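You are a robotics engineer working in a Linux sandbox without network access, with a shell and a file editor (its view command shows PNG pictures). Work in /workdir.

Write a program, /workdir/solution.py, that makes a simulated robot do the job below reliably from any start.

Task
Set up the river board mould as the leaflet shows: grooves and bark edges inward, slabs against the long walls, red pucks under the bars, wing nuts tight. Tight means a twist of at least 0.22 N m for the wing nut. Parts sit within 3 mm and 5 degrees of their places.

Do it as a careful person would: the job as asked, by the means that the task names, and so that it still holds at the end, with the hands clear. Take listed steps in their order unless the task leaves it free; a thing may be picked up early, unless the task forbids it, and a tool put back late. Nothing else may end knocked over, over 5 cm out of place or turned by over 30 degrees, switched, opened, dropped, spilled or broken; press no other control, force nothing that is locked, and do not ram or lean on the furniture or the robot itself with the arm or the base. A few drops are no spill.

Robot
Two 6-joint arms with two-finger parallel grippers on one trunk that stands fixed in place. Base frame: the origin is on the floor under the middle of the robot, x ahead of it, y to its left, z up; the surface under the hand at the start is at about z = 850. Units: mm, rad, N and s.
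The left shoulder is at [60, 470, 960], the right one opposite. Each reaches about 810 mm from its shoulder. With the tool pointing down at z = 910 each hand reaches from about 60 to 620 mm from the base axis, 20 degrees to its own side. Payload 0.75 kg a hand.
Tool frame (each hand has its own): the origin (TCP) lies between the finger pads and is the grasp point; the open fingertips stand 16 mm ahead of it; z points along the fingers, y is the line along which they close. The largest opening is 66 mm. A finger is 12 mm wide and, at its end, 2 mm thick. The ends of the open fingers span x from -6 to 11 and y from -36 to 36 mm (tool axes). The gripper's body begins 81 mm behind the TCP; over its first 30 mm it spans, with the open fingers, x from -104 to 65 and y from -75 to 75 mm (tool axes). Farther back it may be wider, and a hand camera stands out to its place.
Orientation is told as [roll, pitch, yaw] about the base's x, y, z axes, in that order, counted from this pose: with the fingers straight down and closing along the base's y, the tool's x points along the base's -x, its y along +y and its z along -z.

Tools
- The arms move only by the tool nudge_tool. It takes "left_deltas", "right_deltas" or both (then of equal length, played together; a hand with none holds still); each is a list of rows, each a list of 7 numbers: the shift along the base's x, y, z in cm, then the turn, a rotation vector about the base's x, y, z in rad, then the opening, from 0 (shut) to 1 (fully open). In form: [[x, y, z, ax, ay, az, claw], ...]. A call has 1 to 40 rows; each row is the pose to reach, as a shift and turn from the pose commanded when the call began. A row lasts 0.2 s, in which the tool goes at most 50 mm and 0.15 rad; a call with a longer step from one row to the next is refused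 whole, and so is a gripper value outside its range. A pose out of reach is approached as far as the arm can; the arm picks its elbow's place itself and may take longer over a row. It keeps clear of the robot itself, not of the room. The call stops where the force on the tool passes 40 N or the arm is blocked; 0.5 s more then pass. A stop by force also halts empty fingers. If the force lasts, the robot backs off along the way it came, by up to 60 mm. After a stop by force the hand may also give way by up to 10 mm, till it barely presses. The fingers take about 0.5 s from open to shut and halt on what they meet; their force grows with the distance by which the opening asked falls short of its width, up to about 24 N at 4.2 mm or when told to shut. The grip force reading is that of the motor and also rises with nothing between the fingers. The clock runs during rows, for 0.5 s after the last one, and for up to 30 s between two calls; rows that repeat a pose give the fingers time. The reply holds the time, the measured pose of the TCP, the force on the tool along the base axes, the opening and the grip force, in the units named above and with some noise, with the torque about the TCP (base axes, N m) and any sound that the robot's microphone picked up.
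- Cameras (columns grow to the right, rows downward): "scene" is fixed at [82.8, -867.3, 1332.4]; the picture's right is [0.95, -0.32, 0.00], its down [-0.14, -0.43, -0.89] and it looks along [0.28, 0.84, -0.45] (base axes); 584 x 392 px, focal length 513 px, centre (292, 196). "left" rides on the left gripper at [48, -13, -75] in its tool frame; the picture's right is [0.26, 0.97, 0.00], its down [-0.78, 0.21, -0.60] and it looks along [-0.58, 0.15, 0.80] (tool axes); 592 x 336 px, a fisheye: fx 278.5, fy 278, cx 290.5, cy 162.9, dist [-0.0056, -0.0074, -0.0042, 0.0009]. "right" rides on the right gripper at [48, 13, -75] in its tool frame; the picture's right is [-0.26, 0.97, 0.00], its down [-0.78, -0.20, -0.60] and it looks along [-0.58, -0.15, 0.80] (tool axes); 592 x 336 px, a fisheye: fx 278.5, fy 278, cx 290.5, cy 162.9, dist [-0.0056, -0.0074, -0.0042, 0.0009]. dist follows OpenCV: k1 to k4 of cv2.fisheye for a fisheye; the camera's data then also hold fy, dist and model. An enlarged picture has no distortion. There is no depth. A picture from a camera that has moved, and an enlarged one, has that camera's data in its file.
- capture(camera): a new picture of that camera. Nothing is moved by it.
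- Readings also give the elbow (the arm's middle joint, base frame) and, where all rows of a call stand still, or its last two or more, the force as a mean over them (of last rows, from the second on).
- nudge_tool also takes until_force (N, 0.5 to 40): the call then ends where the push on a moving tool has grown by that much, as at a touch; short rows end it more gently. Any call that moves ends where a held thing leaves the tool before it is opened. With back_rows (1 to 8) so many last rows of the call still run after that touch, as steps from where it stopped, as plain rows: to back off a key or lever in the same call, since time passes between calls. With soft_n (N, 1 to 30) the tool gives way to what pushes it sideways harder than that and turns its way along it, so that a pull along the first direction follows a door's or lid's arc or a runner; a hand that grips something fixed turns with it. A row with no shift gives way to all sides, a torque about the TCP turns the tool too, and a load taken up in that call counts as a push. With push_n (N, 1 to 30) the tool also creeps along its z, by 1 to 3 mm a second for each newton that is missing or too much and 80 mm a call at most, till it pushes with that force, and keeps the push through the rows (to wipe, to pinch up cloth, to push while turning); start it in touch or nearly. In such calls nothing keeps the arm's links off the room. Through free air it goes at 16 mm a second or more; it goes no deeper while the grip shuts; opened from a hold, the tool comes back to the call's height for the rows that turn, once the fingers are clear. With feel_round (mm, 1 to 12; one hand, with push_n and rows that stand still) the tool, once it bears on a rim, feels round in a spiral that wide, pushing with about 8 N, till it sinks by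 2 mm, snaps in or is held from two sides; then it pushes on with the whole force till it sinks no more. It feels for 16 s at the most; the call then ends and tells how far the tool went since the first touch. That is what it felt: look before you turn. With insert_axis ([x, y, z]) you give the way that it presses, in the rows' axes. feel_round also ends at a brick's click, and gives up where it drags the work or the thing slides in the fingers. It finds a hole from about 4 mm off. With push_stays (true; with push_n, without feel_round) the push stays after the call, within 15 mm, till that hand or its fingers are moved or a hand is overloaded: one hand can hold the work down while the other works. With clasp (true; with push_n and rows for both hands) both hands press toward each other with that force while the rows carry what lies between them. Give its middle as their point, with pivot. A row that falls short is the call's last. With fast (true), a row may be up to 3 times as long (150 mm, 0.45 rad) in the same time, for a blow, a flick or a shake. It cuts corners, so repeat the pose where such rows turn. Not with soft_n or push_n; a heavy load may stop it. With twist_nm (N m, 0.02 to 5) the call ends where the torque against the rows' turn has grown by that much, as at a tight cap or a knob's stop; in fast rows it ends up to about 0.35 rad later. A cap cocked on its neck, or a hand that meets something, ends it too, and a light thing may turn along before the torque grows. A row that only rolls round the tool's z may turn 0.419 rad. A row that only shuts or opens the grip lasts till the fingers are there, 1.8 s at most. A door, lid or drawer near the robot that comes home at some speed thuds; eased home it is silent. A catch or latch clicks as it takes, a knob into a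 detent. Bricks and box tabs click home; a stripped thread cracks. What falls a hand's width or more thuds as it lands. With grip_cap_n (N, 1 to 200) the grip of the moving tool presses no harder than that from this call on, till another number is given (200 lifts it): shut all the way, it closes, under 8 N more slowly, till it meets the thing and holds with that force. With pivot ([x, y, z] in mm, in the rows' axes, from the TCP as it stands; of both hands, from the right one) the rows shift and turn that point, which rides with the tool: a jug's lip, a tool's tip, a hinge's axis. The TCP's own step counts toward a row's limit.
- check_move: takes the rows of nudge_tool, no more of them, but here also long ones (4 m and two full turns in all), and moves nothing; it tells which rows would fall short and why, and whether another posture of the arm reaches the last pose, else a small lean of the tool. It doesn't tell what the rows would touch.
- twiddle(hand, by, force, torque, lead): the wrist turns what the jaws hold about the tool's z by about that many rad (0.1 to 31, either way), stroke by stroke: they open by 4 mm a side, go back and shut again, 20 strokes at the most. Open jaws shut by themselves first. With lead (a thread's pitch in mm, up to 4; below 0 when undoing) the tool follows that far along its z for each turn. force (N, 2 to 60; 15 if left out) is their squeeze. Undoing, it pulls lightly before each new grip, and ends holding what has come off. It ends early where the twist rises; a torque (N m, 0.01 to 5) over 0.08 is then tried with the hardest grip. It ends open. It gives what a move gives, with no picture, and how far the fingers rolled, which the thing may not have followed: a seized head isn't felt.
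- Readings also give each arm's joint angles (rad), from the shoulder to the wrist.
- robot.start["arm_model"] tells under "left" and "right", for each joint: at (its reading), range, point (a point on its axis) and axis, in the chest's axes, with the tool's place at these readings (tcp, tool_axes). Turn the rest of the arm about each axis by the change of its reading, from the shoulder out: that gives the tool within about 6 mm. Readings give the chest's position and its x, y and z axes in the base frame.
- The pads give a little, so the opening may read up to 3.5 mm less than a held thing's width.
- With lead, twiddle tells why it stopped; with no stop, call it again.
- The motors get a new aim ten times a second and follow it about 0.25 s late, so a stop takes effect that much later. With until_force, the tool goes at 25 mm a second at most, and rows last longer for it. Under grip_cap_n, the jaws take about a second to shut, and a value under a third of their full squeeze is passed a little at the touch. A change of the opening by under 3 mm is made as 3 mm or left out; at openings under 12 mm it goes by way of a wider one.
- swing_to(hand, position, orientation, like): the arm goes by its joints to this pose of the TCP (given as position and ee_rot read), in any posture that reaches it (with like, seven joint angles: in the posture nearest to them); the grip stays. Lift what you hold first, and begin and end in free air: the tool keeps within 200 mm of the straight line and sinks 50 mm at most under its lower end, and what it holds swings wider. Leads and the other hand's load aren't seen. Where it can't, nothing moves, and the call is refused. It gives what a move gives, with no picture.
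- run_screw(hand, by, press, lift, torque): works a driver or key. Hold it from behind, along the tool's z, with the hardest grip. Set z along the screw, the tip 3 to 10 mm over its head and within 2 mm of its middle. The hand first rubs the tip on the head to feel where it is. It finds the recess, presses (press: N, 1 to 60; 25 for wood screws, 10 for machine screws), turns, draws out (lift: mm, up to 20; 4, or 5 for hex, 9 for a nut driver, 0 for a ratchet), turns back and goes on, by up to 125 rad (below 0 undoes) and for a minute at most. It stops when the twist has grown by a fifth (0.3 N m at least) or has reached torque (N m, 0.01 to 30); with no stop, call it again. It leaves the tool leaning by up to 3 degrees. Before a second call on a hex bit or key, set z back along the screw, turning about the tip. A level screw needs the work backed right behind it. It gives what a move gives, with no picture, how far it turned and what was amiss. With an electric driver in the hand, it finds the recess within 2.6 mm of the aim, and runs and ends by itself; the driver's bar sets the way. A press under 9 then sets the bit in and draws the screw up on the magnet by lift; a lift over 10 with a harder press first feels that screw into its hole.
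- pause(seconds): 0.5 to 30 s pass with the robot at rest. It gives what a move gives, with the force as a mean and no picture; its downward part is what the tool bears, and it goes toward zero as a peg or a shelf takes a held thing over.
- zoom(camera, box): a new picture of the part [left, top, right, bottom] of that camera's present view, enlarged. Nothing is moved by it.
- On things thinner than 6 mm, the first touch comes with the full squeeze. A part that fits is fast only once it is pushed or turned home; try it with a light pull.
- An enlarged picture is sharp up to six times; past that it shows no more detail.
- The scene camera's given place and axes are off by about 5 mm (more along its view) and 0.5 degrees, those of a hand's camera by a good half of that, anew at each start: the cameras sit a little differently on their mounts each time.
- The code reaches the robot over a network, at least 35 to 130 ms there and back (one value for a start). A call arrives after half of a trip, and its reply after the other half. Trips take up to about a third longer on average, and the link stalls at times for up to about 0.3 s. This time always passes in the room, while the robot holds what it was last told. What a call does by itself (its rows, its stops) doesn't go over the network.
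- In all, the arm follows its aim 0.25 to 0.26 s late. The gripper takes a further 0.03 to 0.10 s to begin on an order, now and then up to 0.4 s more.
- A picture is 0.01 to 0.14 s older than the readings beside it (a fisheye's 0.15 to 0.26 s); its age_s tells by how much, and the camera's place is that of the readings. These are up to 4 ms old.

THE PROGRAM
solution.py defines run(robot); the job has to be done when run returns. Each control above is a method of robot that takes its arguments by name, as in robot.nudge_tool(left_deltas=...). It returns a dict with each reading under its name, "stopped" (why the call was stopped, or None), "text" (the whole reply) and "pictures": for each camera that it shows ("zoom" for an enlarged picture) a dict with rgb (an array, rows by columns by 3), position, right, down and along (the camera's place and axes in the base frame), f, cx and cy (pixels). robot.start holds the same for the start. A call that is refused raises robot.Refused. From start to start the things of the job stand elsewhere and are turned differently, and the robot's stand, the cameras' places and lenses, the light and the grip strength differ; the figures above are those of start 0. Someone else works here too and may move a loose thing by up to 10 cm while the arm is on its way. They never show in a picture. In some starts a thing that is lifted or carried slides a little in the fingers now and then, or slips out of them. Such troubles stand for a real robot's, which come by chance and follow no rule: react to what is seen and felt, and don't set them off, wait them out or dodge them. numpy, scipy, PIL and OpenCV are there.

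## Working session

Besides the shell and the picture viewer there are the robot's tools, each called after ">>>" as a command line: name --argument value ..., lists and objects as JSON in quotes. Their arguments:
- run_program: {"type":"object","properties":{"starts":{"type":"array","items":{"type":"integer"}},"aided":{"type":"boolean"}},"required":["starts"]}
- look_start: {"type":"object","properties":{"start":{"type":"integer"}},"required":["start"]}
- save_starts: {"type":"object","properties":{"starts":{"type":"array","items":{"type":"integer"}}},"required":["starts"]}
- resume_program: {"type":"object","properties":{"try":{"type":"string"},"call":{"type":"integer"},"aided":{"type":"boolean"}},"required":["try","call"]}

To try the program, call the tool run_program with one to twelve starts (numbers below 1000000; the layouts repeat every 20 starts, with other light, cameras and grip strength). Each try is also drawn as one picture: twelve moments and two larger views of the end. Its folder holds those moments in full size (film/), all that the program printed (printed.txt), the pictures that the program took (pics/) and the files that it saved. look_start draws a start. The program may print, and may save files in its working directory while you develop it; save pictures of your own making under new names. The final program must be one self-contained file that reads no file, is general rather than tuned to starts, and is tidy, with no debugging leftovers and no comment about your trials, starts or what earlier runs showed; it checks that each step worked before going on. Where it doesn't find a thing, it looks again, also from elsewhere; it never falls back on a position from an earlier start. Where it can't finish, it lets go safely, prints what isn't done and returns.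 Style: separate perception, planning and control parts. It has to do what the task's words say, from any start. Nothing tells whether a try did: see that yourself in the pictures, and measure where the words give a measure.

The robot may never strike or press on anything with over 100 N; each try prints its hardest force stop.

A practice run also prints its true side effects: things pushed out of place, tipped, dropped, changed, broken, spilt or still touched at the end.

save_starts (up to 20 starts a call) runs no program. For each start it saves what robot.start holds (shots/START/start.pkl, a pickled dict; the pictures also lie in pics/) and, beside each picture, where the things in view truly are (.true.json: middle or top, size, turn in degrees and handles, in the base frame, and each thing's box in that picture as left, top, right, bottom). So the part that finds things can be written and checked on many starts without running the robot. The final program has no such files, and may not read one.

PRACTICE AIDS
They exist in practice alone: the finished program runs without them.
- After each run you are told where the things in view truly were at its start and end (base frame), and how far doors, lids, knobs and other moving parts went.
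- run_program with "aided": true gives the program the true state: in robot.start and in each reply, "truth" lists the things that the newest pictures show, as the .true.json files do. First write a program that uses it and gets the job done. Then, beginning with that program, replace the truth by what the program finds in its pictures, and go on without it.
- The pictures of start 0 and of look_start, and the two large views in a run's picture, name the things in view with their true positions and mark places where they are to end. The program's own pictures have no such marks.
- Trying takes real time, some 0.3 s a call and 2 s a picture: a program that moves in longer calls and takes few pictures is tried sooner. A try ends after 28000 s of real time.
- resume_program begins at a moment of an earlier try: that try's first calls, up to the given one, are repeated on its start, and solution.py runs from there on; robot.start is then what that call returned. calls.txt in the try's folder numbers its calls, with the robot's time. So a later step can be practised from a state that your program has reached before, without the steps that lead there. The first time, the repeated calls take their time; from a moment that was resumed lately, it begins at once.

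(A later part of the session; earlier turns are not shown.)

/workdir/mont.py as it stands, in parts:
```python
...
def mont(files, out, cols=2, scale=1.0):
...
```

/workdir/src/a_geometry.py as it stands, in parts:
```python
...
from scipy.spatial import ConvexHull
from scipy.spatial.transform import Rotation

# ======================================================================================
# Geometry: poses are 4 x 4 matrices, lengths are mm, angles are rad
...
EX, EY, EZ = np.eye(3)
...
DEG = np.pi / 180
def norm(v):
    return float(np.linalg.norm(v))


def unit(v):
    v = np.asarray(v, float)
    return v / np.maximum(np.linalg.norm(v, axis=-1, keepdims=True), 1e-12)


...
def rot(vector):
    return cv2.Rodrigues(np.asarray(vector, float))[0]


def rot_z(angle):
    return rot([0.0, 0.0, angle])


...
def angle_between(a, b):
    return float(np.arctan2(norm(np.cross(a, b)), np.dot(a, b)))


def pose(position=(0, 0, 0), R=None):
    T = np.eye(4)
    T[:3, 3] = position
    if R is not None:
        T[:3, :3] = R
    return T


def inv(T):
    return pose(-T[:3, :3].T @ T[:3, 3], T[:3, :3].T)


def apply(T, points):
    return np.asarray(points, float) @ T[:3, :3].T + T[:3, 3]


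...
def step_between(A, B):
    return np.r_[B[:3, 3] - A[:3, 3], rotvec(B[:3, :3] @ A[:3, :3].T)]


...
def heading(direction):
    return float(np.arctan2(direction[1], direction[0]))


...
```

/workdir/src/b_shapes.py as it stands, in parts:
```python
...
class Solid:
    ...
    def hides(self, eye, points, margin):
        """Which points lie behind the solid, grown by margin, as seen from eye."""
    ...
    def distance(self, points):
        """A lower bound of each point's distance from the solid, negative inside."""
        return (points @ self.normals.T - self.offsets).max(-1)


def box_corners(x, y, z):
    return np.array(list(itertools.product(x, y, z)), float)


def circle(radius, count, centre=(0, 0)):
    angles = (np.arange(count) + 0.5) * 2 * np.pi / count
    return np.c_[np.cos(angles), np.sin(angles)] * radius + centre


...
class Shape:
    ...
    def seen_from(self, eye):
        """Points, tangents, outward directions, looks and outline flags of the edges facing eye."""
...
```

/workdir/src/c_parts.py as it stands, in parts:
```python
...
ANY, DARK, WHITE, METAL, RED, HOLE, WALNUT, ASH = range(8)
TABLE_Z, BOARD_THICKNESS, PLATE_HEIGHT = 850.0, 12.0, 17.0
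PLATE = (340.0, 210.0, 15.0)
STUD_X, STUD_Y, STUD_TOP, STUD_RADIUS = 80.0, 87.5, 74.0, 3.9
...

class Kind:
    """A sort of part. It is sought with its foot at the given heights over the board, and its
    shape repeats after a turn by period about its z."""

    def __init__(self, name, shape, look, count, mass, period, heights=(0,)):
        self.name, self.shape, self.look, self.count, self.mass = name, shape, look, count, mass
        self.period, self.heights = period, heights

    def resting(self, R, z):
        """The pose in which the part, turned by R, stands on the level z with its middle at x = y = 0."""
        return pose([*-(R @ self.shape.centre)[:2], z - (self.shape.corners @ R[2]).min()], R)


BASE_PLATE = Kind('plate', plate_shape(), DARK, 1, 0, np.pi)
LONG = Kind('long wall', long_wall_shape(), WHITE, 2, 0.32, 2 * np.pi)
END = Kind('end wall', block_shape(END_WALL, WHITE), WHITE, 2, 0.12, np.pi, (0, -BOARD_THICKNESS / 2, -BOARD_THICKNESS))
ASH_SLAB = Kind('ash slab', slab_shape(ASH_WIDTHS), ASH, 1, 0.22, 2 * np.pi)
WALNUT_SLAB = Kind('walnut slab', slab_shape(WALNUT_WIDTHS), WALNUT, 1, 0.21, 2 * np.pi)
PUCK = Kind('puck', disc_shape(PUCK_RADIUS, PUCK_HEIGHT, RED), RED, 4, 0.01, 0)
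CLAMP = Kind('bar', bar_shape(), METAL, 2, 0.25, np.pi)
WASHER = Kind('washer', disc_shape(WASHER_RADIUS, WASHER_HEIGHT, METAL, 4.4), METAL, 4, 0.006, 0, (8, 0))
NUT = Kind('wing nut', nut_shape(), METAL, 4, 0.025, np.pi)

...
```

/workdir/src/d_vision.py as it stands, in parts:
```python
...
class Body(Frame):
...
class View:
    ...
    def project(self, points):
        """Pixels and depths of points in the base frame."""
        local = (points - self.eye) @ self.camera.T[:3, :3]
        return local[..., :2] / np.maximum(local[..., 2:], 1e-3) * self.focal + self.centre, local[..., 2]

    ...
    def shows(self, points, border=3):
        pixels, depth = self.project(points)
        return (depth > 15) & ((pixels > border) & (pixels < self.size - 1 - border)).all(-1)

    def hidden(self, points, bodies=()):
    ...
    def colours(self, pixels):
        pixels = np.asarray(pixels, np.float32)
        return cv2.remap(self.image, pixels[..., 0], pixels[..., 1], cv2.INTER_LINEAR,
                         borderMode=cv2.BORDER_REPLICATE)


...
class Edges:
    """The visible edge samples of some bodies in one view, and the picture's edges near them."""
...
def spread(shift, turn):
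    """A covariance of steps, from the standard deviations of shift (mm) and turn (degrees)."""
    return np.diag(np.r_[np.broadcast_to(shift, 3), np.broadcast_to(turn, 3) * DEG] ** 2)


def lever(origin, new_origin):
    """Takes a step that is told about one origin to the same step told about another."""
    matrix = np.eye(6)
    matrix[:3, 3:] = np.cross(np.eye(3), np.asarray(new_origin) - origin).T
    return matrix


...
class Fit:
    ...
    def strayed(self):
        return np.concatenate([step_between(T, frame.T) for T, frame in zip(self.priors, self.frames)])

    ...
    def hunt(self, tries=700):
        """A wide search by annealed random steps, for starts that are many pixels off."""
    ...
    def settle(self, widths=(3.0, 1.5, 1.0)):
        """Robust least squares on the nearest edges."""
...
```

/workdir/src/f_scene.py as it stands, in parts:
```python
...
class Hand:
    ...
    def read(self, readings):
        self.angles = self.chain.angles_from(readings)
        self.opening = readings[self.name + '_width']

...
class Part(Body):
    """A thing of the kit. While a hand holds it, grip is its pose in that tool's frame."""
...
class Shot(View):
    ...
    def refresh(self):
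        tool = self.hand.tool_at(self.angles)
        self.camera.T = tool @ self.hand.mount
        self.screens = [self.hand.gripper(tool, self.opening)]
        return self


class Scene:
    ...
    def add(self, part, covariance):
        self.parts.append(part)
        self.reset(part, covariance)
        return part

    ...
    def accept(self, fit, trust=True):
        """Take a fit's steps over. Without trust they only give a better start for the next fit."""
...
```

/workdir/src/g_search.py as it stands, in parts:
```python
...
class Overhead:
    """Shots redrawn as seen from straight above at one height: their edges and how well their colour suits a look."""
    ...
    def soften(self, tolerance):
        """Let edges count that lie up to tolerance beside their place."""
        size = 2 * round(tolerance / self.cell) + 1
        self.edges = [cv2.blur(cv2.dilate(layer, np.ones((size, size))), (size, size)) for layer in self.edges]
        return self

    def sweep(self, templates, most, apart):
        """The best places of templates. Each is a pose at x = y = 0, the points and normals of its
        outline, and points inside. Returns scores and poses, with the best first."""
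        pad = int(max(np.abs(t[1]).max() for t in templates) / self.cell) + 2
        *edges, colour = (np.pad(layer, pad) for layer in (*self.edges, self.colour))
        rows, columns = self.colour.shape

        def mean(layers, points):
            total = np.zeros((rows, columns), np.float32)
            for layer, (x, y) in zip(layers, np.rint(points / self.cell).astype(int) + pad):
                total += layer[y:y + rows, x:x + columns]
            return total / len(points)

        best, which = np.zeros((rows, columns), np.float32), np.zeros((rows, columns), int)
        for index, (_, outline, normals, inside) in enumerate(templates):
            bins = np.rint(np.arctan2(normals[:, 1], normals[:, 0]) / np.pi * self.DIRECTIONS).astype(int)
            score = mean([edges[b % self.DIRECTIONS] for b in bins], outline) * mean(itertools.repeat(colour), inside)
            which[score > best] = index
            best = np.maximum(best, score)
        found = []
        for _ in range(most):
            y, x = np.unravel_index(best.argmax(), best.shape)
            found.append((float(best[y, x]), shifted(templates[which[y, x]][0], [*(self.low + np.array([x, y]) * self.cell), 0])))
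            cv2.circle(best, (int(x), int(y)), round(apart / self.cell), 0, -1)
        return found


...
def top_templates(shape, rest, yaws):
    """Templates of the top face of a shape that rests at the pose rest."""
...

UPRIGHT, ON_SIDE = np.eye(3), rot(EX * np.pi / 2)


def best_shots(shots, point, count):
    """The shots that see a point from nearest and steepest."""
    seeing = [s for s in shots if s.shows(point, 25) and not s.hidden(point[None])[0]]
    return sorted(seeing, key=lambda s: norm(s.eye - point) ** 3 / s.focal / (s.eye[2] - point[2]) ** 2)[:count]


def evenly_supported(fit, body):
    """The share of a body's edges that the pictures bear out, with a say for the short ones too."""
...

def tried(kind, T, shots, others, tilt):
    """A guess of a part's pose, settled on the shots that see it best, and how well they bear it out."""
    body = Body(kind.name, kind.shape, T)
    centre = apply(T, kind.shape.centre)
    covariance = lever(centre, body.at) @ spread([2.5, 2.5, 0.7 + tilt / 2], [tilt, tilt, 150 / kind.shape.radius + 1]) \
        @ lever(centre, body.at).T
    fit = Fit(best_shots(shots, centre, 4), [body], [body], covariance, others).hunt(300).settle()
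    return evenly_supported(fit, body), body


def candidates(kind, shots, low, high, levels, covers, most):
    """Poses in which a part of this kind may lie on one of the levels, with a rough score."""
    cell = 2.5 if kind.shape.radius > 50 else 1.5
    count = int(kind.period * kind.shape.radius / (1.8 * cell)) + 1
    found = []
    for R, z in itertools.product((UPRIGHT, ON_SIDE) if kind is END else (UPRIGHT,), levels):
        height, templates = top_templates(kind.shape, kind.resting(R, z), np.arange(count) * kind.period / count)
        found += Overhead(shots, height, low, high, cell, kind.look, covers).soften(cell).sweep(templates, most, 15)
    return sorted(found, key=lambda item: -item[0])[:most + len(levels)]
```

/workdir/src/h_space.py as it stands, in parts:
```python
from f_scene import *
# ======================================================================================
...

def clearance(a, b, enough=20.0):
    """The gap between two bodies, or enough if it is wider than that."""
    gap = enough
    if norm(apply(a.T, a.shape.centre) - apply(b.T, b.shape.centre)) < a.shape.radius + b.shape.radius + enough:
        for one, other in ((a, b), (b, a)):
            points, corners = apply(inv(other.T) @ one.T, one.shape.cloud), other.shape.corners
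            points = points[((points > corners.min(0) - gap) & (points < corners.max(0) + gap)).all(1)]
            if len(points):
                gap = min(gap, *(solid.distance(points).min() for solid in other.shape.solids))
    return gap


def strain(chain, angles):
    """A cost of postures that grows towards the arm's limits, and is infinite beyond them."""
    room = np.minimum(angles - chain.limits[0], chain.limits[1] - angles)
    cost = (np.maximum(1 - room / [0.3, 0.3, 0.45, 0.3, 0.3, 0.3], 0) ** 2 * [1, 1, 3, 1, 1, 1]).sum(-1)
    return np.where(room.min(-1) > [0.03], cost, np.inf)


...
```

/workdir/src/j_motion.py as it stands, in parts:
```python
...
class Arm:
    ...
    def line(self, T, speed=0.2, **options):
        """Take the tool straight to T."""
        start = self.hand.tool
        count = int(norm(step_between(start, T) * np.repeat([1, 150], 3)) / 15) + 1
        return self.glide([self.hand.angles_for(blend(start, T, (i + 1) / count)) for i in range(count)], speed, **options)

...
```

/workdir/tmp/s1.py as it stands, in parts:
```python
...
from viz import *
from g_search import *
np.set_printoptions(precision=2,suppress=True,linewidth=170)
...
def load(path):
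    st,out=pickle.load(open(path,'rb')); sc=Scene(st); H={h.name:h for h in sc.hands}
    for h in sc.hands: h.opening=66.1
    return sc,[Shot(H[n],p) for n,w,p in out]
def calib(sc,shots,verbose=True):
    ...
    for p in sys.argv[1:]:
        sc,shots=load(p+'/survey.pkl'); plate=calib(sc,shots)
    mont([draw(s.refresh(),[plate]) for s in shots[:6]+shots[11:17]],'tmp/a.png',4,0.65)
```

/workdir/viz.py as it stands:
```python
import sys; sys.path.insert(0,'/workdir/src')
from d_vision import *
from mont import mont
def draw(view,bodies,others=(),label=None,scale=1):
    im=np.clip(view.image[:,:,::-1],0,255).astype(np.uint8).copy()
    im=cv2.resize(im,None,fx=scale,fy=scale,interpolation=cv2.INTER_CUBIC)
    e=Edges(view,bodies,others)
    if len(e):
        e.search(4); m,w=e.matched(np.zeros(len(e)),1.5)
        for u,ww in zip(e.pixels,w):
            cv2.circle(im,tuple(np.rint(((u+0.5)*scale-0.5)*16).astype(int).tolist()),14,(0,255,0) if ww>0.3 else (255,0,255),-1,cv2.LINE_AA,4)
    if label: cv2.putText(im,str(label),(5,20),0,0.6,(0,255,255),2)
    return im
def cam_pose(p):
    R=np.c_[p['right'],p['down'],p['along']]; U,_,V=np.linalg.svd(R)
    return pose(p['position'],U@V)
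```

View /workdir/tmp/a.png

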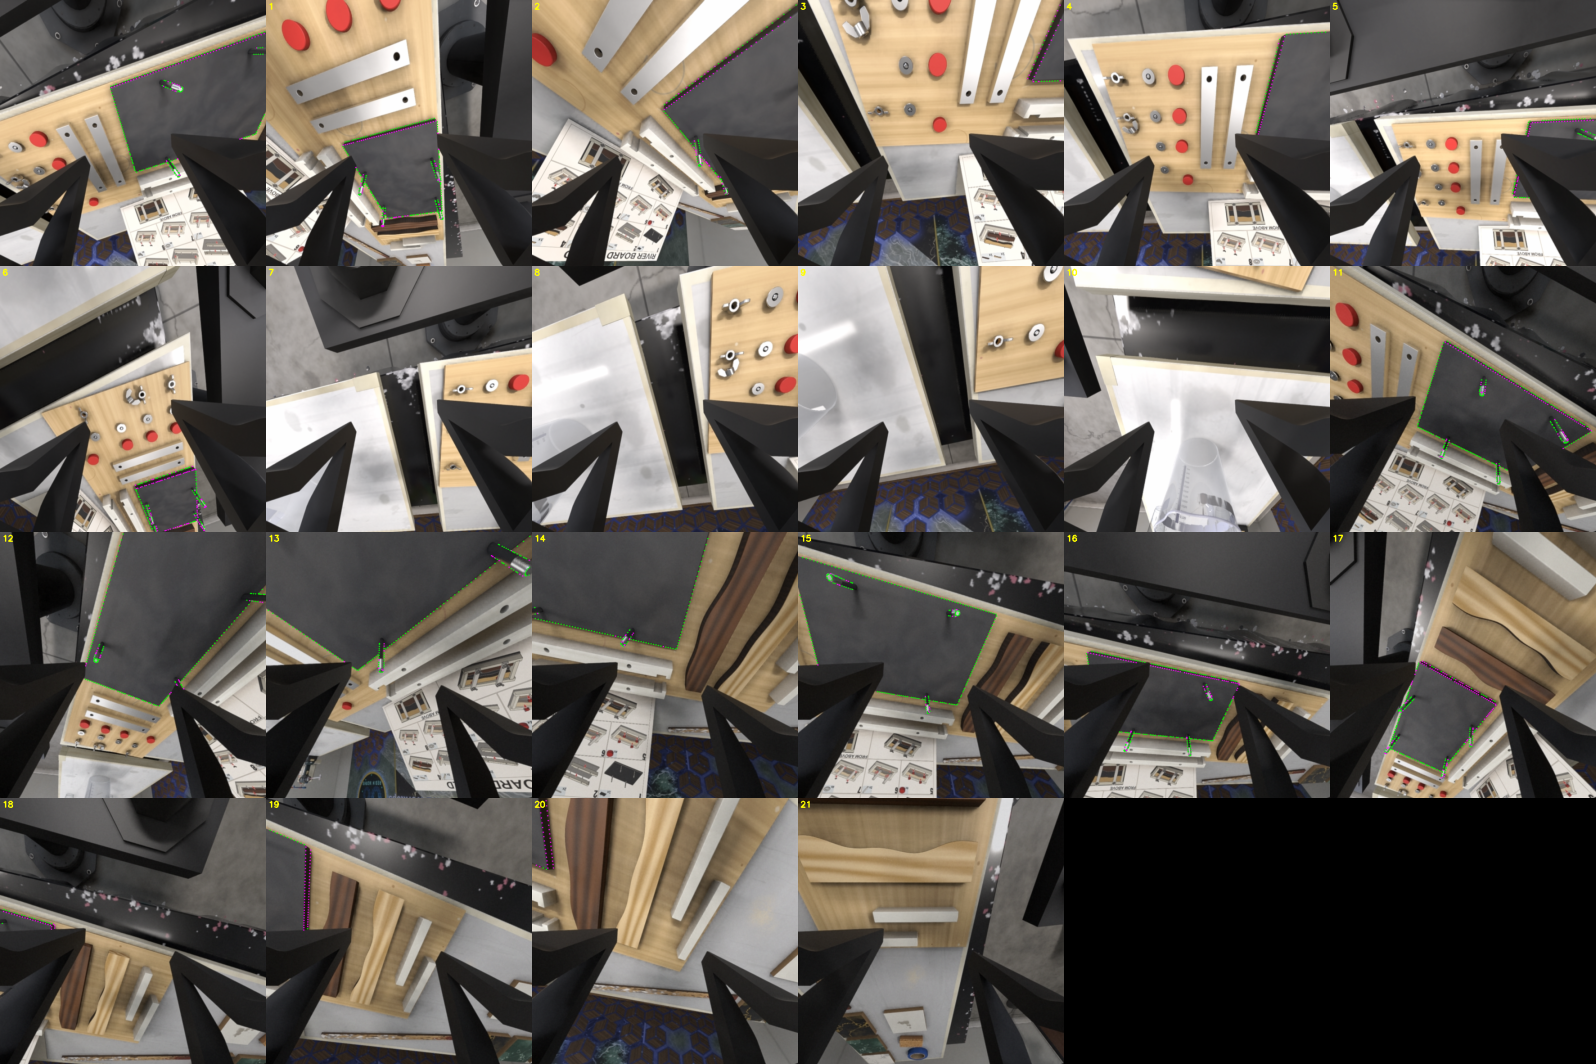

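```bash
cd /workdir; rm -f tmp/a.png; cat > tmp/v2.py <<'E'
import sys; sys.path.insert(0,'/workdir/tmp')
from s1 import *
ims=[]
for p in sys.argv[1:]:
    sc,shots=load(p+'/survey.pkl'); plate=calib(sc,shots,False)
    T=plate.T.copy()
    if T[0,1]<0: T=T@pose(R=rot_z(np.pi))
    print(T[:3,3],heading(T[:3,0])/DEG)
    xs,ys=np.meshgrid(np.arange(-750,650.),np.arange(400,-180.,-1)); P=apply(T,np.dstack([xs,ys,np.full(xs.shape,-17.)]))
    acc=np.zeros((*xs.shape,3)); W=np.zeros(xs.shape)
    for s in shots:
        s.refresh(); seen=s.shows(P); sp=P[::4,::4]
        h=s.hidden(sp.reshape(-1,3)).reshape(sp.shape[:2]).astype(np.uint8)
        seen&=cv2.dilate(h,np.ones((5,5))).repeat(4,0).repeat(4,1)[:len(xs),:xs.shape[1]]==0
        w=seen*((s.eye[2]-862)/np.linalg.norm(P-s.eye,axis=-1))**40
        acc+=w[...,None]*s.colours(s.project(P)[0]); W+=w
    im=(acc/(W[...,None]+1e-30))[...,::-1].astype(np.uint8).copy()
    for x in range(-700,650,100): cv2.line(im,(x+750,0),(x+750,580),(0,255,255),1); cv2.putText(im,str(x),(x+752,12),0,0.4,(0,255,255))
    for y in range(-100,400,100): cv2.line(im,(0,400-y),(1400,400-y),(0,255,255),1); cv2.putText(im,str(y),(2,398-y),0,0.4,(0,255,255))
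    ims.append(im)
mont(ims,'tmp/a.png',1,1)
E
python3 tmp/v2.py runs/010_start1 runs/010_start7
```

```text
[432.84 123.96 879.34] -95.9366650151257
[431.36 -26.32 878.62] -95.69178144399976
```

View /workdir/tmp/a.png

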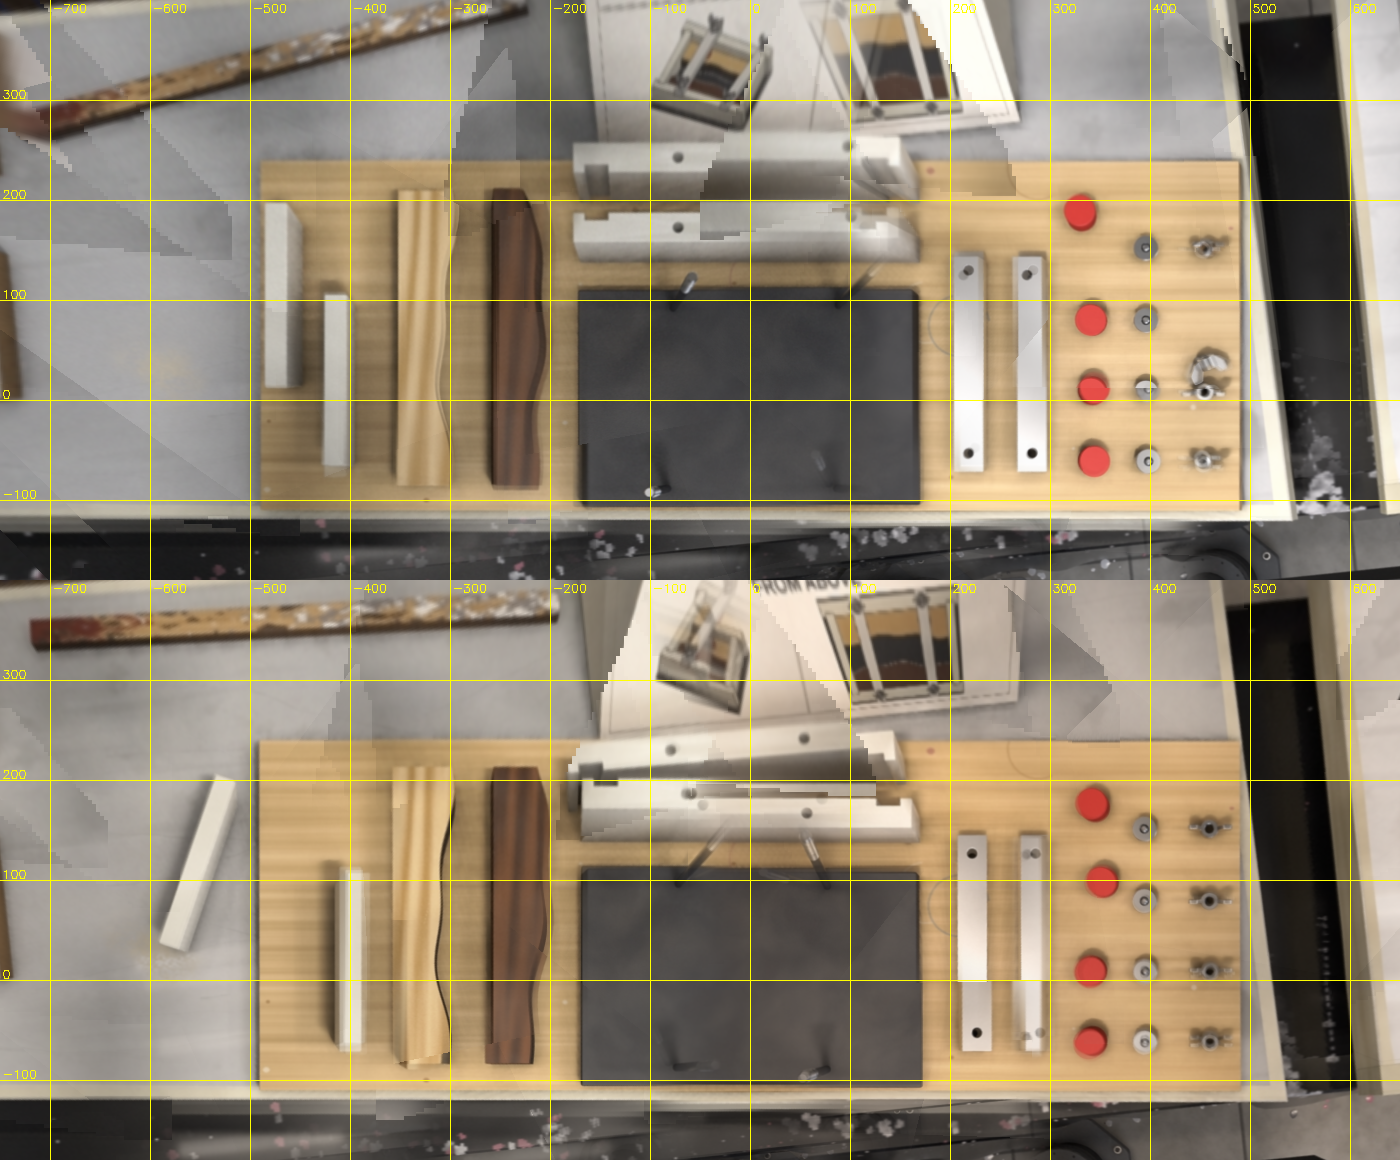

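```bash
cd /workdir; python3 - <<'E'
import re
s=open('src/b_shapes.py').read()
s+='''

def clearance(a, b, enough=20.0):
    """The gap between two bodies, or enough if it is wider than that."""
    gap = enough
    if norm(apply(a.T, a.shape.centre) - apply(b.T, b.shape.centre)) < a.shape.radius + b.shape.radius + enough:
        for one, other in ((a, b), (b, a)):
            points, corners = apply(inv(other.T) @ one.T, one.shape.cloud), other.shape.corners
            points = points[((points > corners.min(0) - gap) & (points < corners.max(0) + gap)).all(1)]
            if len(points):
                gap = min(gap, *(solid.distance(points).min() for solid in other.shape.solids))
    return gap
'''
open('src/b_shapes.py','w').write(s)
s=open('src/h_space.py').read()
a=s.index('def clearance'); b=s.index('def strain')
s=s[:a]+s[b:]
s=s.replace('from f_scene import *','from g_search import *')
open('src/h_space.py','w').write(s)
E
grep -h -A0 -o '"name": "wing nut[^}]*}' -r shots runs --include=*.true.json | head -12; grep -h -o '"name": "[a-z ]*"' -r shots --include=*.true.json | sort | uniq -c
```

```text
     60 "name": "ash slab"
    120 "name": "clamp bar"
    120 "name": "end wall"
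    120 "name": "long mould wall"
    240 "name": "pressure puck"
     60 "name": "walnut slab"
    240 "name": "wide washer"
```

```bash
cd /workdir; python3 - <<'E'
s=open('src/g_search.py').read()
a=s.index('def tried(')
s=s[:a]+'''def tried(kind, T, shots, others, tilt):
    """A guess of a part's pose, settled on the shots that see it best, and how well they bear it out."""
    body = Body(kind.name, kind.shape, T)
    centre = apply(T, kind.shape.centre)
    covariance = lever(centre, body.at) @ spread([2.5, 2.5, 0.7 + min(tilt, 4) / 2], [tilt, tilt, 150 / kind.shape.radius + 1]) \\
        @ lever(centre, body.at).T
    fit = Fit(best_shots(shots, centre, 4), [body], [body], covariance, others, 3.5 if kind is NUT else 5.0).hunt(300).settle()
    return evenly_supported(fit, body), body


def flat_guesses(kind, shots, low, high, levels, covers, most):
    """Poses in which a part with a flat top may lie on one of the levels, with a rough score."""
    cell = 2.5 if kind.shape.radius > 50 else 1.5
    count = int(kind.period * kind.shape.radius / (1.8 * cell)) + 1
    found = []
    for R, z in itertools.product(kind.rests, levels):
        height, templates = top_templates(kind.shape, kind.resting(R, z), np.arange(count) * kind.period / count)
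        found += Overhead(shots, height, low, high, cell, kind.look, covers).soften(cell).sweep(templates, most, 15)
    return sorted(found, key=lambda item: -item[0])[:most + len(levels)]


def sighted_template(shape, rest, eye, z):
    """The template of a shape at the pose rest, as the eye sees it against the level z."""
    def cast(points):
        return (eye + (points - eye) * (z - eye[2]) / (points[:, 2:] - eye[2]))[:, :2]

    local_eye = apply(inv(rest), eye)
    seen = shape.seen_from(local_eye)[::2]
    seen = seen[~np.any([solid.hides(local_eye, seen[:, :3], -0.4) for solid in shape.solids], 0)]
    upward = (seen[:, 6:9] @ rest[2, :3]) ** 2 + (seen[:, 3:6] @ rest[2, :3]) ** 2 < 0.6
    seen = seen[upward & (apply(rest, seen[:, :3])[:, 2] > z - 8)]
    points, ahead, inside = (cast(apply(rest, seen[:, :3] + step)) for step in (0, seen[:, 3:6], -1.5 * unit(seen[:, 6:9])))
    return rest, points, unit((ahead - points)[:, ::-1] * [1, -1]), inside[::3]


def nut_guesses(kind, shots, low, high, levels, covers, most):
    """Poses in which a wing nut may stand or lie: grey spots with edges in all directions are tried."""
    found = []
    for z in levels:
        overhead = Overhead(shots, z + 10, low, high, 1.5, kind.look, covers)
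        for spot in overhead.spots(most, 22):
            for shot in best_shots(shots, spot, 1):
                eye = shot.eye - [*spot[:2], 0]
                near = Overhead([shot], spot[2], spot[:2] - 48, spot[:2] + 48, 1.0, kind.look).soften(1.0)
                for R in kind.rests:
                    yaws = np.arange(0, np.pi if R is UPRIGHT else 2 * np.pi, 10 * DEG)
                    found += near.sweep([sighted_template(kind.shape, kind.resting(rot_z(yaw) @ R, z), eye, spot[2])
                                         for yaw in yaws], 2, 14)
    found.sort(key=lambda item: -item[0])
    return [(score, T) for i, (score, T) in enumerate(found)
            if all(norm(step_between(T, other)[:3]) > 4 for _, other in found[:i])][:2 * most]


def seek(kind, shots, low, high, levels, others, count):
    """Up to count parts of a kind that the shots show within a rectangle, apart from the other bodies."""
    guesses = (nut_guesses if kind is NUT else flat_guesses)(kind, shots, low, high, levels, others if kind is NUT else [], count + 3)
    results = []
    for score, T in guesses:
        if all(clearance(Body(kind.name, kind.shape, T), other, 0) > -6 for other in others):
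            tilt = 4 if kind is END else 10 if T[2, 2] < 0.5 else 0.5
            results.append((score, *tried(kind, T, shots, others, tilt)))
    found = []
    for score, support, body in sorted(results, key=lambda result: -result[1] * result[0] ** 0.5):
        ok = len(found) < count and support > 0.55 and all(clearance(body, other, 0) > -3 for other in [*others, *found])
        trace('   seek', kind.name, '*' if ok else ' ', round(score, 2), round(support, 2), apply(body.T, kind.shape.centre).round(0), round(heading(body.T[:3, 0]) / DEG), round(angle_between(body.T[:3, 2], EZ) / DEG))
        if ok:
            found.append(body)
    return found


def find_plate(shots):
    """The mould's frame, roughly, with its y pointing away from the robot."""
    rest = pose((0, 0, TABLE_Z + BOARD_THICKNESS + PLATE_HEIGHT))
    height, templates = top_templates(BASE_PLATE.shape, rest, np.arange(-180, 0, 4) * DEG)
    return Overhead(shots, height, (100, -400), (800, 400), 5, DARK).soften(8).sweep(templates, 1, 60)[0]


def learn(scene, shot, parts=None, fingers=False, wide=True, least=0.45):
    """Update the scene from a shot, if the fit is borne out. Returns the fit, or None."""
    fit = scene.fit(shot, parts, fingers, wide)
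    support, count = fit.support()
    trace('   learn', shot.hand.name, round(support, 2), count, (fit.strayed()[:6] * [1, 1, 1, 57, 57, 57]).round(1))
    if support < least or count < 25:
        return None
    scene.accept(fit)
    return fit


def resting_spread(part):
    """How far off a part that was just found may be: most are known to lie flat on the board."""
    centre = apply(part.T, part.shape.centre)
    loose = part.kind is END or part.T[2, 2] < 0.5
    covariance = spread([4, 4, 3 if loose else 0.15], [4 if loose else 0.05] * 2 + [200 / part.shape.radius])
    return lever(centre, part.at) @ covariance @ lever(centre, part.at).T
'''
s=s.replace('''    def sweep(self, templates''','''    def spots(self, most, apart):
        """Places of the right colour with edges in all directions."""
        def blurred(layer):
            return cv2.GaussianBlur(layer.astype(np.float32) * (self.seen > 0.02), (0, 0), 7 / self.cell)

        score, found = np.min([blurred(layer) for layer in self.edges], 0) * (0.1 + blurred(self.colour)), []
        for _ in range(most):
            y, x = np.unravel_index(score.argmax(), score.shape)
            found.append(np.array([*(self.low + np.array([x, y]) * self.cell), self.z]))
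            cv2.circle(score, (int(x), int(y)), round(apart / self.cell), 0, -1)
        return found

    def sweep(self, templates''')
s=s.replace("UPRIGHT, ON_SIDE = np.eye(3), rot(EX * np.pi / 2)\n\n\n","")
open('src/g_search.py','w').write(s)
s=open('src/c_parts.py').read()
s=s.replace('''    def __init__(self, name, shape, look, count, mass, period, heights=(0,)):
        self.name, self.shape, self.look, self.count, self.mass = name, shape, look, count, mass
        self.period, self.heights = period, heights''','''    def __init__(self, name, shape, look, count, mass, period, heights=(0,), rests=(UPRIGHT,)):
        self.name, self.shape, self.look, self.count, self.mass = name, shape, look, count, mass
        self.period, self.heights, self.rests = period, heights, rests''')
s=s.replace("class Kind:","UPRIGHT, ON_SIDE = np.eye(3), rot(EX * np.pi / 2)\n\n\nclass Kind:")
s=s.replace("(0, -BOARD_THICKNESS / 2, -BOARD_THICKNESS))","(0, -BOARD_THICKNESS / 2, -BOARD_THICKNESS),\n           (UPRIGHT, ON_SIDE))")
s=s.replace("METAL, 4, 0.025, np.pi)","METAL, 4, 0.025, np.pi, rests=(UPRIGHT, ON_SIDE))")
s=s.replace("PLATE = (340.0","BOARD = ((-490.0, 490.0), (-110.0, 240.0))\nPLATE = (340.0")
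open('src/c_parts.py','w').write(s)
s=open('src/a_geometry.py').read()
s=s.replace("from scipy.spatial.transform import Rotation\n","from scipy.spatial.transform import Rotation\nfrom devlog import trace, snapshot\n")
open('src/a_geometry.py','w').write(s)
E
cat > src/devlog.py <<'E'
"""Development only: trace() and snapshot() lines are stripped by build.py."""
import numpy as np, time
np.set_printoptions(precision=2,suppress=True,linewidth=200)
class L: out=None; clock=0; calls=0; pics=0; t0=time.time(); snap=None
def trace(*a):
    if L.out: print(f'[{L.calls} {L.clock:.0f}s {time.time()-L.t0:.0f}r]',*a,file=L.out,flush=True)
def snapshot(*a,**k):
    if L.snap: L.snap(*a,**k)
E
cat > tmp/s4.py <<'E'
import sys; sys.path.insert(0,'/workdir/tmp')
from s1 import *
import devlog; devlog.L.out=sys.stdout
def survey(p):
    sc,shots=load(p+'/survey.pkl')
    out=devlog.L.out; devlog.L.out=None
    for h in sc.hands:
        for s in [s for s in shots if s.hand is h][3:6]: learn(sc,s,[],True)
    score,T=find_plate([s.refresh() for s in shots if s.hand.name=='right'][:6])
    plate=sc.add(Part(BASE_PLATE,T),spread([25,25,0.02],[0.02,0.02,5]))
    for h in sc.hands[::-1]:
        for s in [s for s in shots if s.hand is h]:
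            if len(Edges(s.refresh(),[plate]))>120:
                sc.accept(sc.fit(s,wide=True),False); learn(sc,s)
    devlog.L.out=out
    board=plate.at[2]-17
    c=apply(plate.T,box_corners((-720,490),(-120,280),(0,)))[:,:2]
    for kind in (LONG,CLAMP,WALNUT_SLAB,ASH_SLAB,PUCK,END,WASHER,NUT):
        [s.refresh() for s in shots]
        if kind is NUT: c=apply(plate.T,box_corners(*BOARD,(0,)))[:,:2]
        for b in seek(kind,shots,c.min(0),c.max(0),[board+h for h in kind.heights],list(sc.parts),kind.count):
            part=Part(kind,b.T); sc.add(part,resting_spread(part))
    for s in shots: learn(sc,s)
    return sc,shots
if __name__=='__main__':
    sc,shots=survey(sys.argv[1])
    for p in sc.parts: print(p.name,apply(p.T,p.shape.centre),round(heading(p.T[:3,0])/DEG,1),round(angle_between(p.T[:3,2],EZ)/DEG,1))
    mont([draw(shots[i].refresh(),sc.parts) for i in (3,4,6,7,8,9,14,19)],'tmp/a.png',4,0.67)
E
rm tmp/a.png; python3 tmp/s4.py runs/010_start0 2>&1 | grep -v "seek [lbwap][oaeus][nrlhc][ g nk]" | cut -c1-110
```

```text
[0 0s 18r]    seek end wall * 0.83 0.84 [563. 545. 871.] 30 6
[0 0s 18r]    seek end wall * 0.82 0.83 [563. 545. 873.] 30 7
[0 0s 18r]    seek end wall   0.92 0.77 [375. 487. 879.] 27 1
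[0 0s 18r]    seek end wall   0.91 0.77 [374. 487. 879.] 27 2
[0 0s 18r]    seek end wall   0.8 0.76 [374. 487. 878.] 27 2
[0 0s 18r]    seek end wall   0.75 0.75 [563. 545. 878.] 30 6
[0 0s 18r]    seek end wall   0.76 0.53 [584.   8. 883.] 86 8
[0 0s 18r]    seek end wall   0.75 0.42 [524.  15. 883.] 84 1
[0 0s 23r]    seek washer * 0.91 0.97 [ 341. -368.  871.] 5 0
[0 0s 23r]    seek washer * 0.89 0.97 [ 271. -361.  871.] 5 0
[0 0s 23r]    seek washer * 0.83 0.92 [ 410. -376.  871.] 5 0
[0 0s 23r]    seek washer * 0.75 0.84 [ 480. -383.  871.] 3 0
[0 0s 23r]    seek washer   0.66 0.69 [ 480. -381.  863.] 0 0
[0 0s 23r]    seek washer   0.7 0.64 [ 339. -367.  863.] 0 0
[0 0s 23r]    seek washer   0.62 0.58 [ 410. -374.  863.] 0 0
[0 0s 23r]    seek washer   0.71 0.47 [218. 214. 863.] 0 0
[0 0s 23r]    seek washer   0.71 0.43 [219. 212. 871.] 0 0
[0 0s 27r]    seek wing nut * 0.77 0.58 [ 355. -437.  870.] -127 88
[0 0s 27r]    seek wing nut   0.77 0.54 [ 334. -431.  872.] 84 0
[0 0s 27r]    seek wing nut   0.63 0.54 [ 264. -424.  872.] 84 0
[0 0s 27r]    seek wing nut   0.6 0.37 [ 632. -137.  872.] 20 0
[0 0s 27r]    seek wing nut   0.51 0.38 [ 636. -120.  869.] 71 89
[0 0s 27r]    seek wing nut   0.55 0.36 [ 620. -140.  869.] 34 89
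[0 0s 27r]    seek wing nut   0.6 0.34 [212. 225. 872.] 90 0
[0 0s 27r]    seek wing nut   0.67 0.32 [215. 211. 872.] 122 0
[0 0s 27r]    seek wing nut   0.58 0.3 [ 341. -439.  870.] 141 89
[0 0s 27r]    seek wing nut   0.55 0.31 [217. 196. 870.] 82 92
[0 0s 27r]    seek wing nut   0.44 0.33 [ 643. -107.  872.] 6 0
[0 0s 27r]    seek wing nut   0.47 0.27 [ 338. -370.  872.] 140 0
[0 0s 27r]    seek wing nut   0.53 0.23 [ 360. -440.  872.] 38 0
[0 0s 27r]    seek wing nut   0.54 0.22 [230. 206. 870.] 166 90
[0 0s 27r]    learn right 0.83 856 [-0.   0.   0.1 -0.   0.  -0. ]
[0 0s 27r]    learn right 0.82 1212 [ 0.4 -0.3  0.  -0.   0.  -0. ]
[0 0s 27r]    learn right 0.85 664 [-0.5  0.4 -0.5  0.  -0.  -0. ]
[0 0s 27r]    learn right 0.83 665 [ 0.2  0.1 -0.1 -0.1  0.  -0. ]
[0 0s 28r]    learn right 0.81 858 [-0.1  0.1 -0.1 -0.1  0.1 -0. ]
[0 0s 28r]    learn right 0.78 792 [-0.1  0.1  0.   0.   0.  -0. ]
[0 0s 28r]    learn right 0.78 1151 [ 0.2 -0.6  0.1  0.   0.  -0. ]
[0 0s 28r]    learn right 0.66 365 [-0.2 -0.   0.1  0.   0.   0. ]
[0 0s 29r]    learn right 0.76 599 [-0.   0.  -0.1 -0.  -0.  -0. ]
[0 0s 29r]    learn right 0.83 176 [-0.1  0.2 -0.1 -0.   0.  -0. ]
[0 0s 29r]    learn right 0.81 180 [ 0.2  0.1  0.   0.  -0.  -0. ]
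[0 0s 29r]    learn left 0.84 864 [ 0.  -0.2 -0.   0.1  0.   0.1]
[0 0s 29r]    learn left 0.82 1238 [-0.1  0.1  0.2  0.   0.   0. ]
[0 0s 29r]    learn left 0.9 652 [-0.1 -0.   0.2  0.  -0.   0. ]
[0 0s 30r]    learn left 0.86 746 [ 0.1 -0.1  0.1 -0.  -0.   0. ]
[0 0s 30r]    learn left 0.9 728 [ 0.  -0.1 -0.2  0.   0.   0. ]
[0 0s 30r]    learn left 0.88 629 [-0.2  0.1  0.2 -0.  -0.   0. ]
[0 0s 30r]    learn left 0.81 1200 [-0.5 -0.1  0.5  0.1 -0.1 -0. ]
[0 0s 30r]    learn left 0.79 272 [-0.2  0.1 -0.1  0.  -0.   0.1]
[0 0s 30r]    learn left 0.88 375 [ 0.1  0.2  0.   0.  -0.1  0. ]
[0 0s 30r]    learn left 0.83 387 [ 0.1  0.4  0.3 -0.  -0.   0. ]
[0 0s 31r]    learn left 0.73 133 [ 0.1  0.1 -0.   0.  -0.   0. ]
plate [372.29  25.12 908.  ] -96.0 0.0
long wall [521.1    9.37 882.29] -96.0 0.4
long wall [580.85   2.98 882.25] 84.0 0.2
bar [ 383.51 -199.18  870.27] 173.9 0.2
bar [ 377.16 -259.02  869.52] 174.0 0.1
walnut slab [451.39 249.7  874.18] 174.1 0.0
ash slab [461.02 340.58 874.05] 174.1 0.1
puck [ 539.34 -367.    869.45] -0.0 0.0
puck [ 426.36 -328.66  869.33] 1.7 0.0
puck [ 276.39 -308.72  868.82] -0.0 0.0
puck [ 346.18 -316.07  869.09] -1.0 0.0
end wall [564.44 548.43 871.77] 30.3 5.1
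end wall [563.74 546.73 873.97] 30.3 6.9
washer [ 340.44 -368.81  871.03] 4.8 0.0
washer [ 270.76 -361.56  870.68] 4.8 0.0
washer [ 410.23 -376.11  871.28] 15.4 0.0
washer [ 479.77 -383.42  870.96] 2.9 0.0
wing nut [ 356.   -437.86  870.34] -125.1 88.0
```

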